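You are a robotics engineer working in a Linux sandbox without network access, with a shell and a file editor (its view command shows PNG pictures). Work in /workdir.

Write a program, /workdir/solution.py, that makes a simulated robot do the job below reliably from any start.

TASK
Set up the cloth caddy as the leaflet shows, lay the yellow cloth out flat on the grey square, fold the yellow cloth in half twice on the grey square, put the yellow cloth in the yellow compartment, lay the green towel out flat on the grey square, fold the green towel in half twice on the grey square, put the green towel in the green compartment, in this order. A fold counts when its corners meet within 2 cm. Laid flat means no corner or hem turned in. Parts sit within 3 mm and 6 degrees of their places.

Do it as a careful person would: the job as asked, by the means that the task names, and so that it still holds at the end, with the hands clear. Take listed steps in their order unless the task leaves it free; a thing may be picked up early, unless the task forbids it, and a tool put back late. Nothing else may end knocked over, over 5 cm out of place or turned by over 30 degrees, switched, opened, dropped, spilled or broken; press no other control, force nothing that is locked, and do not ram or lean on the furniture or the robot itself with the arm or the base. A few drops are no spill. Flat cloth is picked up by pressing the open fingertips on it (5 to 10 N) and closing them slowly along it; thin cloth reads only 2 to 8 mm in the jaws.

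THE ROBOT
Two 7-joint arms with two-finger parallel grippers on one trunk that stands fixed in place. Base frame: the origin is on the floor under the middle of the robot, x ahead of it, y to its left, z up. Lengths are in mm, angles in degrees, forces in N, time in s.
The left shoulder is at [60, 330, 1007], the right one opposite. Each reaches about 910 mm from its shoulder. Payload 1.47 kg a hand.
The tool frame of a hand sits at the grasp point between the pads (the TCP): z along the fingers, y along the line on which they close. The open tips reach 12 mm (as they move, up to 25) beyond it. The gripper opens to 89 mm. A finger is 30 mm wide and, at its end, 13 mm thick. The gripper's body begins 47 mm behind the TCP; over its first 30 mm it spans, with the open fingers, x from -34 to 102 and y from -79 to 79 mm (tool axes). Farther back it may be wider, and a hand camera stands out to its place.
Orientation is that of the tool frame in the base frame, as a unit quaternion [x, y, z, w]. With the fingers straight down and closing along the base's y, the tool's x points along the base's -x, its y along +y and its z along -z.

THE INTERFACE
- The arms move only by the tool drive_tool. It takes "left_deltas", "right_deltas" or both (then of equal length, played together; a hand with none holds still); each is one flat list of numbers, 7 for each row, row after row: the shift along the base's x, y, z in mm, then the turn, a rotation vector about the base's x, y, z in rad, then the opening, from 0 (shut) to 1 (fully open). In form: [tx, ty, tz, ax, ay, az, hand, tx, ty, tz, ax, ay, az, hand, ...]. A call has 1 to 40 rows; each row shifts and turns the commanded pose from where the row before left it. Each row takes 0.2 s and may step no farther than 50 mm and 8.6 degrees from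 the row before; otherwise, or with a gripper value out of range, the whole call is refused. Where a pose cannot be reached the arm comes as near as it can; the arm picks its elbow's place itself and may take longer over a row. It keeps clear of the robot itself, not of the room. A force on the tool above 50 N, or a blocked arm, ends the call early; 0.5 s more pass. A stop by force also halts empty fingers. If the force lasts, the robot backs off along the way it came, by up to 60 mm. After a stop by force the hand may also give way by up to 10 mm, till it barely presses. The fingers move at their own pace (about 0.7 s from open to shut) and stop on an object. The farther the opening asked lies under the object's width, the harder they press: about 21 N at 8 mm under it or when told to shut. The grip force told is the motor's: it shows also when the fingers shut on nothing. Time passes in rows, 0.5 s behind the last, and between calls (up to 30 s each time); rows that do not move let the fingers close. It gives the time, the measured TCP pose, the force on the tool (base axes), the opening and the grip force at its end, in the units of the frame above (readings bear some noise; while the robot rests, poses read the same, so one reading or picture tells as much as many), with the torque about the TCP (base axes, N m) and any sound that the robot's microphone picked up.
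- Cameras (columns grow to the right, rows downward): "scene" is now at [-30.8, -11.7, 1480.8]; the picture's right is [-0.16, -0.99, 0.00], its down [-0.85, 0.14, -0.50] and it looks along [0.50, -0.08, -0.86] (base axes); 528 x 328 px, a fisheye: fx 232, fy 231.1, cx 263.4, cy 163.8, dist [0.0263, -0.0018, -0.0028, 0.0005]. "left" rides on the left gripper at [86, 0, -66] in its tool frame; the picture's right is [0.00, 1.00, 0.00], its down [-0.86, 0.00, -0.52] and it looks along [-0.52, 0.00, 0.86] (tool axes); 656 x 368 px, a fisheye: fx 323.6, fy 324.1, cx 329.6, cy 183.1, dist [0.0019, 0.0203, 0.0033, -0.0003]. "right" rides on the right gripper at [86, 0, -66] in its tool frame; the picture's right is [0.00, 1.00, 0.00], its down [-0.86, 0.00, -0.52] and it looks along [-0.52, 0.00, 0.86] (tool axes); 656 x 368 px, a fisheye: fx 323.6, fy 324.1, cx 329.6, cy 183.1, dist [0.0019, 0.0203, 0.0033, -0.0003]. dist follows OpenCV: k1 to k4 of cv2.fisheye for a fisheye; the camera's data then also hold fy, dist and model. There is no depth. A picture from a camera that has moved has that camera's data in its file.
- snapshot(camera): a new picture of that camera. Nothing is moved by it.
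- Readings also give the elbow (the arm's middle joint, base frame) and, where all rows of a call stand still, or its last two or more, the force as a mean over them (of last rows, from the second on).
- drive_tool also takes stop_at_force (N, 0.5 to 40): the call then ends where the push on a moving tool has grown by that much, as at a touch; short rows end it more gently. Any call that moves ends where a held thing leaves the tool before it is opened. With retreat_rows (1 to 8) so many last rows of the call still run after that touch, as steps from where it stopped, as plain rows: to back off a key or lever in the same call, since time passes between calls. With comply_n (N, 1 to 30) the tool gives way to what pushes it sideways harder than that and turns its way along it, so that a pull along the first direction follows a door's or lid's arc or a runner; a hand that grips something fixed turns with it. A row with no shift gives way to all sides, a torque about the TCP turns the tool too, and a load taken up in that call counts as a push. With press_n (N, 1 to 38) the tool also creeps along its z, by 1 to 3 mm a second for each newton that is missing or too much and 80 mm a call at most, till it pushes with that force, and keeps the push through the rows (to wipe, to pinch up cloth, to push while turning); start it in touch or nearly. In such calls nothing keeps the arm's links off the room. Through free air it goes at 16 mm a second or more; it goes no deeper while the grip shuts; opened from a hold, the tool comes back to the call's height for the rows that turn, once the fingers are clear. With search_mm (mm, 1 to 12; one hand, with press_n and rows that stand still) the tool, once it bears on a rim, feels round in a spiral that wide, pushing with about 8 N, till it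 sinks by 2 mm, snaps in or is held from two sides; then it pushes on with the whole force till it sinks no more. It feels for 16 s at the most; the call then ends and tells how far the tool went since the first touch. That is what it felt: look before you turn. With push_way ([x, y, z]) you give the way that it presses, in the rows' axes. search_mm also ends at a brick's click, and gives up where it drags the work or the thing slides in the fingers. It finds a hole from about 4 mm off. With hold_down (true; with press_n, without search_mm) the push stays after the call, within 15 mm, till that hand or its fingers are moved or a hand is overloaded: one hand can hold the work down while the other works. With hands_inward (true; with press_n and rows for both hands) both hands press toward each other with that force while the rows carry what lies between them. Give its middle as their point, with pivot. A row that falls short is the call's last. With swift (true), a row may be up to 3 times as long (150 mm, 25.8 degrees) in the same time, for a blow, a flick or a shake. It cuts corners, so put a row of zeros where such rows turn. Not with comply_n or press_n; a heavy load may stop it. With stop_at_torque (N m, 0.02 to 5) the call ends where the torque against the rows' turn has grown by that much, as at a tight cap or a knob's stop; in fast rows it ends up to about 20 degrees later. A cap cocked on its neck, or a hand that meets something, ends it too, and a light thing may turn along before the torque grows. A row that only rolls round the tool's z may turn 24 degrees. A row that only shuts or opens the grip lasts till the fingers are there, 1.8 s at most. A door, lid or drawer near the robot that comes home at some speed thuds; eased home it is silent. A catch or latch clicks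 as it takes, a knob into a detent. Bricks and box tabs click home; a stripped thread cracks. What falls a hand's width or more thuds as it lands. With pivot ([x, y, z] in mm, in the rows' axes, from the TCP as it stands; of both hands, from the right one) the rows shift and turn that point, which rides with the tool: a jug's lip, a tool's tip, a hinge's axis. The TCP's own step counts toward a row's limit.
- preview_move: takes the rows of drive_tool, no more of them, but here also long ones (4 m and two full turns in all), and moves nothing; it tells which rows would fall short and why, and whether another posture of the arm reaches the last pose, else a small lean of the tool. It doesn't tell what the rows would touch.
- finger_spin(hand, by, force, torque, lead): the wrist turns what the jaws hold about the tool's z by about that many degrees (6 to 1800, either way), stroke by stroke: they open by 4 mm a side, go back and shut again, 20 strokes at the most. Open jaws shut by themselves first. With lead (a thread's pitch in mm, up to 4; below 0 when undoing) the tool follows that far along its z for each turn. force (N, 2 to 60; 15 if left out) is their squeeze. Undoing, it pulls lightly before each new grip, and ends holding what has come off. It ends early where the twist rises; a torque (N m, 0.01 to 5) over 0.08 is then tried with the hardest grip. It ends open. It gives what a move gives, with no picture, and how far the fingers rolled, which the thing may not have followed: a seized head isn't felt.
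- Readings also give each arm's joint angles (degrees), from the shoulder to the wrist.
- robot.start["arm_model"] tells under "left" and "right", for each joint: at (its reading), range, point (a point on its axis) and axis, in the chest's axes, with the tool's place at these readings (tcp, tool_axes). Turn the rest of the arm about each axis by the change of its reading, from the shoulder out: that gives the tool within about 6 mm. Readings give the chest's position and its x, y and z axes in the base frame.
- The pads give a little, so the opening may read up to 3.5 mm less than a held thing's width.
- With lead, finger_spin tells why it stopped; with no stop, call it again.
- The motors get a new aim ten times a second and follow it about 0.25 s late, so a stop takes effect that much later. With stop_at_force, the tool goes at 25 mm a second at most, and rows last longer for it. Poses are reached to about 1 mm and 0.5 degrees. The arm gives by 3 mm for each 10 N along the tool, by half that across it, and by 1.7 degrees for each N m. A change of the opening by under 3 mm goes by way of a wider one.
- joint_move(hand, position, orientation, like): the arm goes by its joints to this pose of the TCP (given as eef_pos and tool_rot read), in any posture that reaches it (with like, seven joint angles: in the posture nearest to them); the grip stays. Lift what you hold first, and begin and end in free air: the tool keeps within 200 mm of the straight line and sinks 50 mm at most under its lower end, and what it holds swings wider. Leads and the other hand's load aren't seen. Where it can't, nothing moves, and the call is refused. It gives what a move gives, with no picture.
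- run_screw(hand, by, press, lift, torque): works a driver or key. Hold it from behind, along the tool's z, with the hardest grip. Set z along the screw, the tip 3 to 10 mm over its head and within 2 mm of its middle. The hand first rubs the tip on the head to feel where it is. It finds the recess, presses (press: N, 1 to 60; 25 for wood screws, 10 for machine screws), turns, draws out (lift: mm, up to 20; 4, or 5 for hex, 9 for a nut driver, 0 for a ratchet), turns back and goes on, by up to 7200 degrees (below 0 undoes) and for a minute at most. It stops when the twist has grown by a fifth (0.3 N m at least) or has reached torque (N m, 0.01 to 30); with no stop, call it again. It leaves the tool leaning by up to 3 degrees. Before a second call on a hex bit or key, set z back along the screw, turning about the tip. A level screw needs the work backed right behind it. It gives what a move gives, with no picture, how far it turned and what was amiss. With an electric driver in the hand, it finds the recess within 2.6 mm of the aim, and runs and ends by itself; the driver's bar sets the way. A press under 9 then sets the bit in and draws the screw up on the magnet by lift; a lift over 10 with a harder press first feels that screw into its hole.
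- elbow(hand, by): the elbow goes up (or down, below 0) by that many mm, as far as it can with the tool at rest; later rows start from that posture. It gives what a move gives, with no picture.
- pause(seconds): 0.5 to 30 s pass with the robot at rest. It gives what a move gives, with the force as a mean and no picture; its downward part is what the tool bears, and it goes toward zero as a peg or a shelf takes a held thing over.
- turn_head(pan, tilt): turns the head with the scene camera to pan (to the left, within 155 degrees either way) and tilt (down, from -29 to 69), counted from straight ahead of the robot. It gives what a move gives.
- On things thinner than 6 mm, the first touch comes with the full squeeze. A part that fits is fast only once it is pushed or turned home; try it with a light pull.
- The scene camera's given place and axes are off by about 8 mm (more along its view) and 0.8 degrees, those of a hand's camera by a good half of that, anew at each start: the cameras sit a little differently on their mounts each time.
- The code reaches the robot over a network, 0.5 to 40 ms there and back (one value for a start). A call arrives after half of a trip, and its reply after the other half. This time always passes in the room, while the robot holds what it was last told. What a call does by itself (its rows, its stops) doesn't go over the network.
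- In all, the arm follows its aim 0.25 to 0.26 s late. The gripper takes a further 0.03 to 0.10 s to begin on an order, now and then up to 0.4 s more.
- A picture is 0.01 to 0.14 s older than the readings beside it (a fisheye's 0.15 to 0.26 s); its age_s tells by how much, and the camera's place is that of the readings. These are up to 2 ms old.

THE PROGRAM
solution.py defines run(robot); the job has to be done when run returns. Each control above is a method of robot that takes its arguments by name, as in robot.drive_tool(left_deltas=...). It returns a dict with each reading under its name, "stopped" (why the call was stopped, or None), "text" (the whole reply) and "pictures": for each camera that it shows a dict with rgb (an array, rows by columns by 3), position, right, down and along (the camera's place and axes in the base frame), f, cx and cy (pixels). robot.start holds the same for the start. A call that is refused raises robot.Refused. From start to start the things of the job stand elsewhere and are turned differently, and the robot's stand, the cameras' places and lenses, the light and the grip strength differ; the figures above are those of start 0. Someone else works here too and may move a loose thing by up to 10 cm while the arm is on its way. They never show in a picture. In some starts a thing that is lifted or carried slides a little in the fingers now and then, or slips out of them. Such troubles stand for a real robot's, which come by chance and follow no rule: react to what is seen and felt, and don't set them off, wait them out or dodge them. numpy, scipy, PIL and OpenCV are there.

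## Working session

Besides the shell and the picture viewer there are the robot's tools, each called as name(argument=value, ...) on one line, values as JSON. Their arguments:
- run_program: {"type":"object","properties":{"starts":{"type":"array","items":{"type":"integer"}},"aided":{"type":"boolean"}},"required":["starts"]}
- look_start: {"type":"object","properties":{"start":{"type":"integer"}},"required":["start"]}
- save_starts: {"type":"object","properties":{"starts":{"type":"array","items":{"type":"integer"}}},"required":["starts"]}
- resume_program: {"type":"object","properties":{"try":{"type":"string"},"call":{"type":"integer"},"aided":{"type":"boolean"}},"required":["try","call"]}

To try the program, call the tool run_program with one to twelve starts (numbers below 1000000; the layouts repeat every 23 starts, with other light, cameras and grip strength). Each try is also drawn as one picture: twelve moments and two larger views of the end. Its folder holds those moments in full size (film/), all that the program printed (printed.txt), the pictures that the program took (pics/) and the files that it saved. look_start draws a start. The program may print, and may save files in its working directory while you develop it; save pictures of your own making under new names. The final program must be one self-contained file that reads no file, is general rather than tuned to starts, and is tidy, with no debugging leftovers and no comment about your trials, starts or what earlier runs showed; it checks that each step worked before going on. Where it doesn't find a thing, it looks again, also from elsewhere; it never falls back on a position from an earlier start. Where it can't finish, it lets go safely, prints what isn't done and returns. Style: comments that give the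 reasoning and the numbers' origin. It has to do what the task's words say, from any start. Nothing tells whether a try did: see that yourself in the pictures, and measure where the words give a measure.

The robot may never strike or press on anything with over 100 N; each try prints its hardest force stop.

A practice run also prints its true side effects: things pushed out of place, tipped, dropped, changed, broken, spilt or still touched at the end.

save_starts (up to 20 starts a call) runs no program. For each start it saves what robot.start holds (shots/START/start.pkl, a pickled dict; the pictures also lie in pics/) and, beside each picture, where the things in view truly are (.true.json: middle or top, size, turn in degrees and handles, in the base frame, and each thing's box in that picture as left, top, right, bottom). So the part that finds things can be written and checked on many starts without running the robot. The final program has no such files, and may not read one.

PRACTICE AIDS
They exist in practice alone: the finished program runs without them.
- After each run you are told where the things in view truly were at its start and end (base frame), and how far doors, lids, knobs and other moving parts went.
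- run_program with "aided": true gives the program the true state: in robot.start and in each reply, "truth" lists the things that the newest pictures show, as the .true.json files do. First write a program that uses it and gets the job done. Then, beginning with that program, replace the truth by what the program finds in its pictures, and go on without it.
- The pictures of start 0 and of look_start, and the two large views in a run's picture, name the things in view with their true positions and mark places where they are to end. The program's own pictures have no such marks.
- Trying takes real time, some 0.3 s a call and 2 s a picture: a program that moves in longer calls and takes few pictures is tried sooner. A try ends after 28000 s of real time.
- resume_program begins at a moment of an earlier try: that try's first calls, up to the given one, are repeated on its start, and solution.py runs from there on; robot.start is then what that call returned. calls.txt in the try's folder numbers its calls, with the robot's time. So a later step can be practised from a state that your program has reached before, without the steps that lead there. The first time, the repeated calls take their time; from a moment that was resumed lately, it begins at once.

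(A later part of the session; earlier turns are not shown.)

run_program(starts=[23,24,25,31,40,43], aided=true)

```text
start 23: the program ran to its end; ended at 333 s after 203 calls; force stops 0; side effects: cc yellow marker is still touched; picture: runs/019_start23/film.png
truly, at the start (base frame, mm): divider middle [739.0, -521.0, 770.0], turned -7.0 degrees; yellow marker peg middle [590.0, -596.0, 761.0], turned 106.0 degrees; green marker peg middle [582.0, -530.0, 761.0], turned 14.0 degrees; yellow cloth middle [539.0, 218.0, 762.0]; grey square top [605.0, -5.0, 740.0], turned -90.0 degrees; yellow compartment top [526.0, -300.0, 744.0], turned -90.0 degrees; green towel middle [786.0, 354.0, 759.0]; green compartment top [714.0, -300.0, 744.0], turned -90.0 degrees; marker holder middle [525.0, -480.0, 749.0], turned -90.0 degrees
truly, at the end (base frame, mm): divider middle [624.0, -305.0, 769.0], turned 91.0 degrees; yellow marker peg middle [598.0, -505.0, 866.0], turned 121.0 degrees; green marker peg middle [582.0, -530.0, 761.0], turned 14.0 degrees; yellow cloth middle [539.0, 218.0, 762.0]; grey square top [605.0, -5.0, 740.0], turned -90.0 degrees; yellow compartment top [530.0, -306.0, 744.0], turned -89.0 degrees; green towel middle [786.0, 354.0, 759.0]; green compartment top [718.0, -303.0, 744.0], turned -89.0 degrees; marker holder middle [525.0, -480.0, 749.0], turned -90.0 degrees; slotted rest middle [739.0, -521.0, 748.0], turned -7.0 degrees; cloth caddy middle [624.0, -318.0, 762.0], turned -89.0 degrees

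start 24: the program ran to its end; ended at 321 s after 192 calls; force stops 0; side effects: cc yellow marker is still touched; picture: runs/019_start24/film.png
truly, at the start (base frame, mm): divider middle [724.0, -602.0, 770.0], turned -1.0 degrees; yellow marker peg middle [625.0, -657.0, 761.0], turned -112.0 degrees; green marker peg middle [431.0, -628.0, 761.0], turned -150.0 degrees; yellow cloth middle [537.0, 207.0, 757.0]; grey square top [605.0, -105.0, 740.0], turned -90.0 degrees; yellow compartment top [526.0, -400.0, 744.0], turned -90.0 degrees; green towel middle [773.0, 208.0, 758.0]; green compartment top [714.0, -400.0, 744.0], turned -90.0 degrees; marker holder middle [525.0, -580.0, 749.0], turned -90.0 degrees
truly, at the end (base frame, mm): divider middle [621.0, -400.0, 769.0], turned 90.0 degrees; yellow marker peg middle [595.0, -601.0, 864.0], turned -80.0 degrees; green marker peg middle [431.0, -628.0, 761.0], turned -150.0 degrees; yellow cloth middle [537.0, 207.0, 757.0]; grey square top [605.0, -105.0, 740.0], turned -90.0 degrees; yellow compartment top [527.0, -400.0, 744.0], turned -90.0 degrees; green towel middle [773.0, 208.0, 758.0]; green compartment top [715.0, -399.0, 744.0], turned -90.0 degrees; marker holder middle [525.0, -580.0, 749.0], turned -90.0 degrees; slotted rest middle [724.0, -602.0, 748.0], turned -1.0 degrees; cloth caddy middle [621.0, -412.0, 762.0], turned -90.0 degrees

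start 25: the program ran to its end; ended at 322 s after 199 calls; force stops 0; side effects: cc yellow marker is still touched; picture: runs/019_start25/film.png
truly, at the start (base frame, mm): divider middle [714.0, -561.0, 770.0], turned 34.0 degrees; yellow marker peg middle [417.0, -567.0, 761.0], turned -145.0 degrees; green marker peg middle [548.0, -619.0, 751.0], turned -39.0 degrees; yellow cloth middle [536.0, 214.0, 755.0]; grey square top [605.0, -55.0, 740.0], turned -90.0 degrees; yellow compartment top [526.0, -350.0, 744.0], turned -90.0 degrees; green towel middle [789.0, 264.0, 757.0]; green compartment top [714.0, -350.0, 744.0], turned -90.0 degrees; marker holder middle [568.0, -562.0, 749.0], turned -123.0 degrees
truly, at the end (base frame, mm): divider middle [620.0, -353.0, 769.0], turned 90.0 degrees; yellow marker peg middle [596.0, -552.0, 861.0], turned -100.0 degrees; green marker peg middle [548.0, -619.0, 751.0], turned -39.0 degrees; yellow cloth middle [536.0, 214.0, 755.0]; grey square top [605.0, -55.0, 740.0], turned -90.0 degrees; yellow compartment top [527.0, -354.0, 744.0], turned -89.0 degrees; green towel middle [789.0, 264.0, 757.0]; green compartment top [715.0, -352.0, 744.0], turned -89.0 degrees; marker holder middle [568.0, -562.0, 749.0], turned -123.0 degrees; slotted rest middle [712.0, -560.0, 748.0], turned 34.0 degrees; cloth caddy middle [621.0, -366.0, 762.0], turned -89.0 degrees

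start 31: the program ran to its end; ended at 328 s after 203 calls; force stops 0; side effects: cc yellow marker is still touched; picture: runs/019_start31/film.png
truly, at the start (base frame, mm): divider middle [676.0, -542.0, 770.0], turned -35.0 degrees; yellow marker peg middle [492.0, -607.0, 761.0], turned 112.0 degrees; green marker peg middle [433.0, -541.0, 761.0], turned -164.0 degrees; yellow cloth middle [534.0, 263.0, 756.0]; grey square top [605.0, -55.0, 740.0], turned -90.0 degrees; yellow compartment top [526.0, -350.0, 744.0], turned -90.0 degrees; green towel middle [775.0, 284.0, 759.0]; green compartment top [714.0, -350.0, 744.0], turned -90.0 degrees; cloth caddy middle [620.0, -363.0, 762.0], turned -90.0 degrees; marker holder middle [525.0, -530.0, 749.0], turned -90.0 degrees; slotted rest middle [676.0, -542.0, 748.0], turned -35.0 degrees
truly, at the end (base frame, mm): divider middle [622.0, -352.0, 769.0], turned 90.0 degrees; yellow marker peg middle [598.0, -553.0, 865.0], turned 144.0 degrees; green marker peg middle [433.0, -541.0, 761.0], turned -164.0 degrees; yellow cloth middle [534.0, 263.0, 756.0]; grey square top [605.0, -55.0, 740.0], turned -90.0 degrees; yellow compartment top [528.0, -352.0, 744.0], turned -90.0 degrees; green towel middle [775.0, 284.0, 759.0]; green compartment top [716.0, -350.0, 744.0], turned -90.0 degrees; marker holder middle [525.0, -530.0, 749.0], turned -90.0 degrees; slotted rest middle [676.0, -542.0, 748.0], turned -34.0 degrees; cloth caddy middle [622.0, -364.0, 762.0], turned -90.0 degrees

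start 40: the program ran to its end; ended at 338 s after 200 calls; force stops 0; side effects: cc yellow marker is still touched; picture: runs/019_start40/film.png
truly, at the start (base frame, mm): divider middle [775.0, -439.0, 770.0], turned -23.0 degrees; yellow marker peg middle [654.0, -471.0, 761.0], turned -24.0 degrees; green marker peg middle [445.0, -446.0, 761.0], turned -18.0 degrees; yellow cloth middle [562.0, 306.0, 754.0]; grey square top [605.0, 45.0, 740.0], turned -90.0 degrees; yellow compartment top [526.0, -250.0, 744.0], turned -90.0 degrees; green towel middle [796.0, 359.0, 758.0]; green compartment top [714.0, -250.0, 744.0], turned -90.0 degrees; marker holder middle [525.0, -430.0, 749.0], turned -90.0 degrees
truly, at the end (base frame, mm): divider middle [623.0, -253.0, 769.0], turned 91.0 degrees; yellow marker peg middle [598.0, -451.0, 872.0], turned -13.0 degrees; green marker peg middle [445.0, -446.0, 761.0], turned -18.0 degrees; yellow cloth middle [562.0, 306.0, 754.0]; grey square top [605.0, 45.0, 740.0], turned -90.0 degrees; yellow compartment top [529.0, -253.0, 744.0], turned -89.0 degrees; green towel middle [796.0, 359.0, 758.0]; green compartment top [717.0, -251.0, 744.0], turned -89.0 degrees; marker holder middle [525.0, -430.0, 749.0], turned -90.0 degrees; cloth caddy middle [623.0, -265.0, 762.0], turned -89.0 degrees; slotted rest middle [775.0, -439.0, 748.0], turned -23.0 degrees

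start 43: the program ran to its end; ended at 336 s after 207 calls; force stops 0; side effects: cc yellow marker is still touched; picture: runs/019_start43/film.png
truly, at the start (base frame, mm): divider middle [697.0, -438.0, 770.0], turned -24.0 degrees; yellow marker peg middle [745.0, -510.0, 761.0], turned 4.0 degrees; green marker peg middle [527.0, -477.0, 761.0], turned -56.0 degrees; yellow cloth middle [530.0, 332.0, 757.0]; grey square top [605.0, 45.0, 740.0], turned -90.0 degrees; yellow compartment top [526.0, -250.0, 744.0], turned -90.0 degrees; green towel middle [803.0, 393.0, 759.0]; green compartment top [714.0, -250.0, 744.0], turned -90.0 degrees; marker holder middle [525.0, -430.0, 749.0], turned -90.0 degrees
truly, at the end (base frame, mm): divider middle [618.0, -250.0, 769.0], turned 90.0 degrees; yellow marker peg middle [589.0, -452.0, 865.0], turned 13.0 degrees; green marker peg middle [527.0, -477.0, 761.0], turned -56.0 degrees; yellow cloth middle [530.0, 332.0, 757.0]; grey square top [605.0, 45.0, 740.0], turned -90.0 degrees; yellow compartment top [524.0, -250.0, 744.0], turned -90.0 degrees; green towel middle [803.0, 393.0, 759.0]; green compartment top [712.0, -252.0, 744.0], turned -90.0 degrees; marker holder middle [525.0, -430.0, 749.0], turned -90.0 degrees; slotted rest middle [697.0, -438.0, 748.0], turned -24.0 degrees; cloth caddy middle [618.0, -264.0, 762.0], turned -90.0 degrees
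```

```bash
cd /workdir; for k in 23 24 25 31 40 43; do echo "== $k"; sed '/DIVIDER/q' runs/019_start$k/log.txt | grep -v "^divider" | cut -c1-150; done
```

```text
== 23
   feel [547.5, -70.0, 0.0] 0.2 [-2.5, -0.6, 3.5]
level 740.2
mounts [606.23, -5.06, 0.02, 174.89, 0.3, 1.63, 2.59, 0.17, -0.2, 0.01, 0.99, -6.43, 2.61, -0.09, 0.31, -0.08] 0.24 745
square [606.2, -5.1] t 43.9
caddy [620.239, -299.679, 0.009, 1.003] 0.15 142
  grip 4.0 [0.2, 0.3, 1.2] [0.02, -0.01, -0.01] [1.0, -0.6, -0.1]
caddy [620.775, -299.68, 0.003, 1.004] 0.1 141
  dip 0 True [-0.5, -0.3, -9.2] [-0.6, 0.2, 0.3] [-0.03, 0.0, -0.03]
  level 0 False [-0.3, -0.6, -5.6] [270.2, -0.1, 31.3] [-0.4, 2.6, -0.3] [0.05, 0.0, -0.01]
  level 0.6 True [-0.7, -0.9, -15.4] [270.6, -0.3, 29.0] [-0.8, 2.9, -0.4] [0.12, 0.05, -0.12]
  down [-0.6, -2.1, -0.2] [-0.8, 0.1, 3.5] [0.18, 0.02, -0.01]
caddy [620.814, -303.972, 0.092, 1.004] 0.13 144
   feel [620.7, -254.0, 54.0] 53.3 [-3.5, -0.3, 11.3]
   feel [620.9, -354.0, 54.0] 53.6 [-3.8, -0.3, 10.9]
DIVIDER done 117.3
== 24
   feel [545.0, -172.5, 0.0] -0.2 [-2.4, -1.3, 4.1]
level 739.8
mounts [604.3, -106.14, 0.06, 174.9, -3.17, 0.04, -7.47, 0.23, 0.32, -0.45, -4.2, 0.52, -0.68, -0.16, 0.01, -0.07] 0.21 808
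square [604.3, -106.1] t 45.5
caddy [619.749, -401.268, 0.112, 1.006] 0.12 144
  grip 3.9 [-0.9, -0.9, -0.2] [0.0, -0.01, 0.0] [-0.5, 0.4, 1.1]
caddy [619.582, -401.214, 0.115, 1.006] 0.09 140
  dip 0 True [-0.0, -1.0, -5.3] [-0.4, 0.0, 1.3] [0.23, 0.02, 0.0]
  level 0 True [-0.1, 0.3, -13.1] [270.1, -0.1, 29.0] [0.6, 3.3, 0.7] [0.02, 0.02, 0.01]
  down [-0.2, -0.7, 16.9] [1.1, 0.8, 0.7] [-0.02, -0.01, -0.01]
caddy [619.615, -401.446, 0.14, 1.006] 0.11 140
   feel [619.5, -351.4, 54.0] 54.0 [-4.1, 0.5, 11.5]
   feel [619.7, -451.4, 54.0] 54.1 [-4.5, 1.4, 11.3]
DIVIDER done 112.8
== 25
   feel [550.0, -107.5, 0.0] -0.3 [-1.9, 0.7, 5.4]
level 739.7
mounts [605.53, -54.98, -0.12, 175.2, 0.49, -0.35, -7.74, -0.24, 0.57, 0.13, -6.18, -2.21, -4.17, 0.14, -0.57, -0.12] 0.22 821
square [605.5, -55.0] t 43.7
caddy [620.29, -349.93, -0.19, 1.002] 0.1 144
  grip 4.1 [0.9, 0.8, -0.6] [0.0, 0.01, 0.01] [-0.9, 2.0, -0.5]
caddy [620.556, -349.804, -0.11, 1.001] 0.09 131
  dip 0 True [-0.5, 1.8, -6.8] [0.7, -0.5, -0.9] [0.03, 0.05, 0.01]
  level 0 True [-0.9, 2.0, -12.2] [269.9, 0.1, 29.0] [0.6, 1.0, -0.6] [0.01, -0.03, -0.02]
  down [-0.7, 1.8, -0.6] [-0.6, 1.5, 2.8] [-0.11, -0.01, 0.01]
caddy [620.462, -349.934, -0.118, 1.002] 0.11 140
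   feel [620.6, -299.9, 54.0] 54.1 [-5.4, 1.3, 11.8]
   feel [620.4, -399.9, 54.0] 54.3 [-3.2, 1.6, 10.3]
DIVIDER done 112.8
== 31
   feel [540.0, -117.5, 0.0] 0.0 [-1.9, -1.0, 3.9]
level 740.0
mounts [605.17, -56.02, -0.01, 175.09, 0.61, -6.03, -3.84, 0.12, -0.02, 0.54, 1.55, 0.28, -0.11, -0.13, -0.13, 0.12] 0.24 811
square [605.2, -56.0] t 44.6
caddy [620.467, -350.633, -0.057, 1.004] 0.11 134
  grip 4.0 [0.7, 0.6, 0.3] [-0.01, -0.01, -0.01] [0.4, -0.7, -0.7]
caddy [620.275, -350.841, -0.05, 1.004] 0.13 137
  dip 0 True [-0.1, -1.0, -5.4] [-1.0, -0.2, -0.3] [0.01, 0.0, 0.01]
  level 0 True [-0.2, 0.5, -12.6] [269.9, 0.0, 29.0] [-0.5, 4.1, 1.0] [0.04, -0.02, 0.02]
  down [-0.2, -0.2, 10.1] [-0.3, 1.3, 1.2] [0.01, 0.07, 0.01]
caddy [620.296, -351.232, -0.017, 1.004] 0.12 140
   feel [620.3, -301.2, 54.0] 53.8 [-2.0, -1.7, 10.0]
   feel [620.3, -401.2, 54.0] 53.8 [-6.0, 0.3, 10.3]
DIVIDER done 117.8
== 40
   feel [547.5, -15.0, 0.0] 0.0 [-1.0, -0.3, 3.7]
level 740.0
mounts [604.91, 44.19, 0.05, 175.23, 1.5, 3.3, 7.61, -0.17, 0.01, -0.1, -1.66, 3.0, 15.9, 0.51, 0.66, 0.45] 0.24 752
square [604.9, 44.2] t 46.0
caddy [620.56, -250.747, 0.008, 1.004] 0.09 137
  grip 4.1 [-0.9, 0.2, 0.6] [0.03, -0.03, 0.01] [0.8, -0.4, -0.4]
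caddy [620.48, -250.735, 0.04, 1.004] 0.11 139
  dip 0 True [-0.8, -0.1, -8.2] [-0.5, 1.0, 0.7] [-0.03, -0.01, 0.01]
  level 0 False [-1.1, -1.3, -2.5] [270.2, 0.1, 33.5] [-0.4, 3.1, -0.6] [0.09, 0.04, -0.02]
  level 0.6 True [-0.6, -0.5, -14.1] [270.6, -0.3, 29.0] [2.4, 2.6, 0.9] [0.12, -0.02, -0.06]
  down [-0.5, -1.7, -0.4] [-0.7, 0.2, 1.7] [0.2, 0.0, 0.0]
caddy [620.229, -253.584, 0.095, 1.005] 0.09 144
   feel [620.1, -203.6, 54.0] 53.9 [-4.9, -0.8, 10.4]
   feel [620.3, -303.6, 54.0] 53.9 [-4.1, 0.6, 12.8]
DIVIDER done 121.7
== 43
   feel [547.5, -12.5, 0.0] -0.0 [-1.5, -1.0, 4.9]
level 740.0
mounts [604.12, 45.13, -0.0, 175.25, 0.37, -2.35, -3.72, -0.3, 0.34, -0.22, 0.73, 6.91, 8.42, 0.54, 0.01, -0.14] 0.2 806
square [604.1, 45.1] t 45.8
caddy [619.019, -250.113, 0.023, 1.004] 0.08 141
caddy [618.47, -250.053, 0.047, 1.002] 0.08 136
  grip 4.2 [-0.3, -0.1, -0.1] [-0.07, 0.02, 0.01] [-0.4, 0.6, 0.3]
caddy [618.838, -250.127, -0.027, 1.003] 0.1 132
  dip 0 True [-0.0, -0.3, -6.9] [2.1, 0.2, 0.1] [-0.01, -0.13, 0.19]
  level 0 True [0.8, -0.3, -15.1] [270.0, 0.0, 29.0] [0.7, -0.3, -0.6] [-0.01, -0.01, 0.03]
  down [1.0, -0.0, 0.1] [-0.1, 0.4, 0.8] [-0.08, -0.03, -0.04]
caddy [618.99, -250.161, -0.011, 1.003] 0.09 136
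   feel [619.0, -200.2, 54.0] 53.9 [-4.6, -0.7, 11.5]
   feel [619.0, -300.2, 54.0] 54.0 [-3.3, -1.3, 9.6]
DIVIDER done 119.3
```

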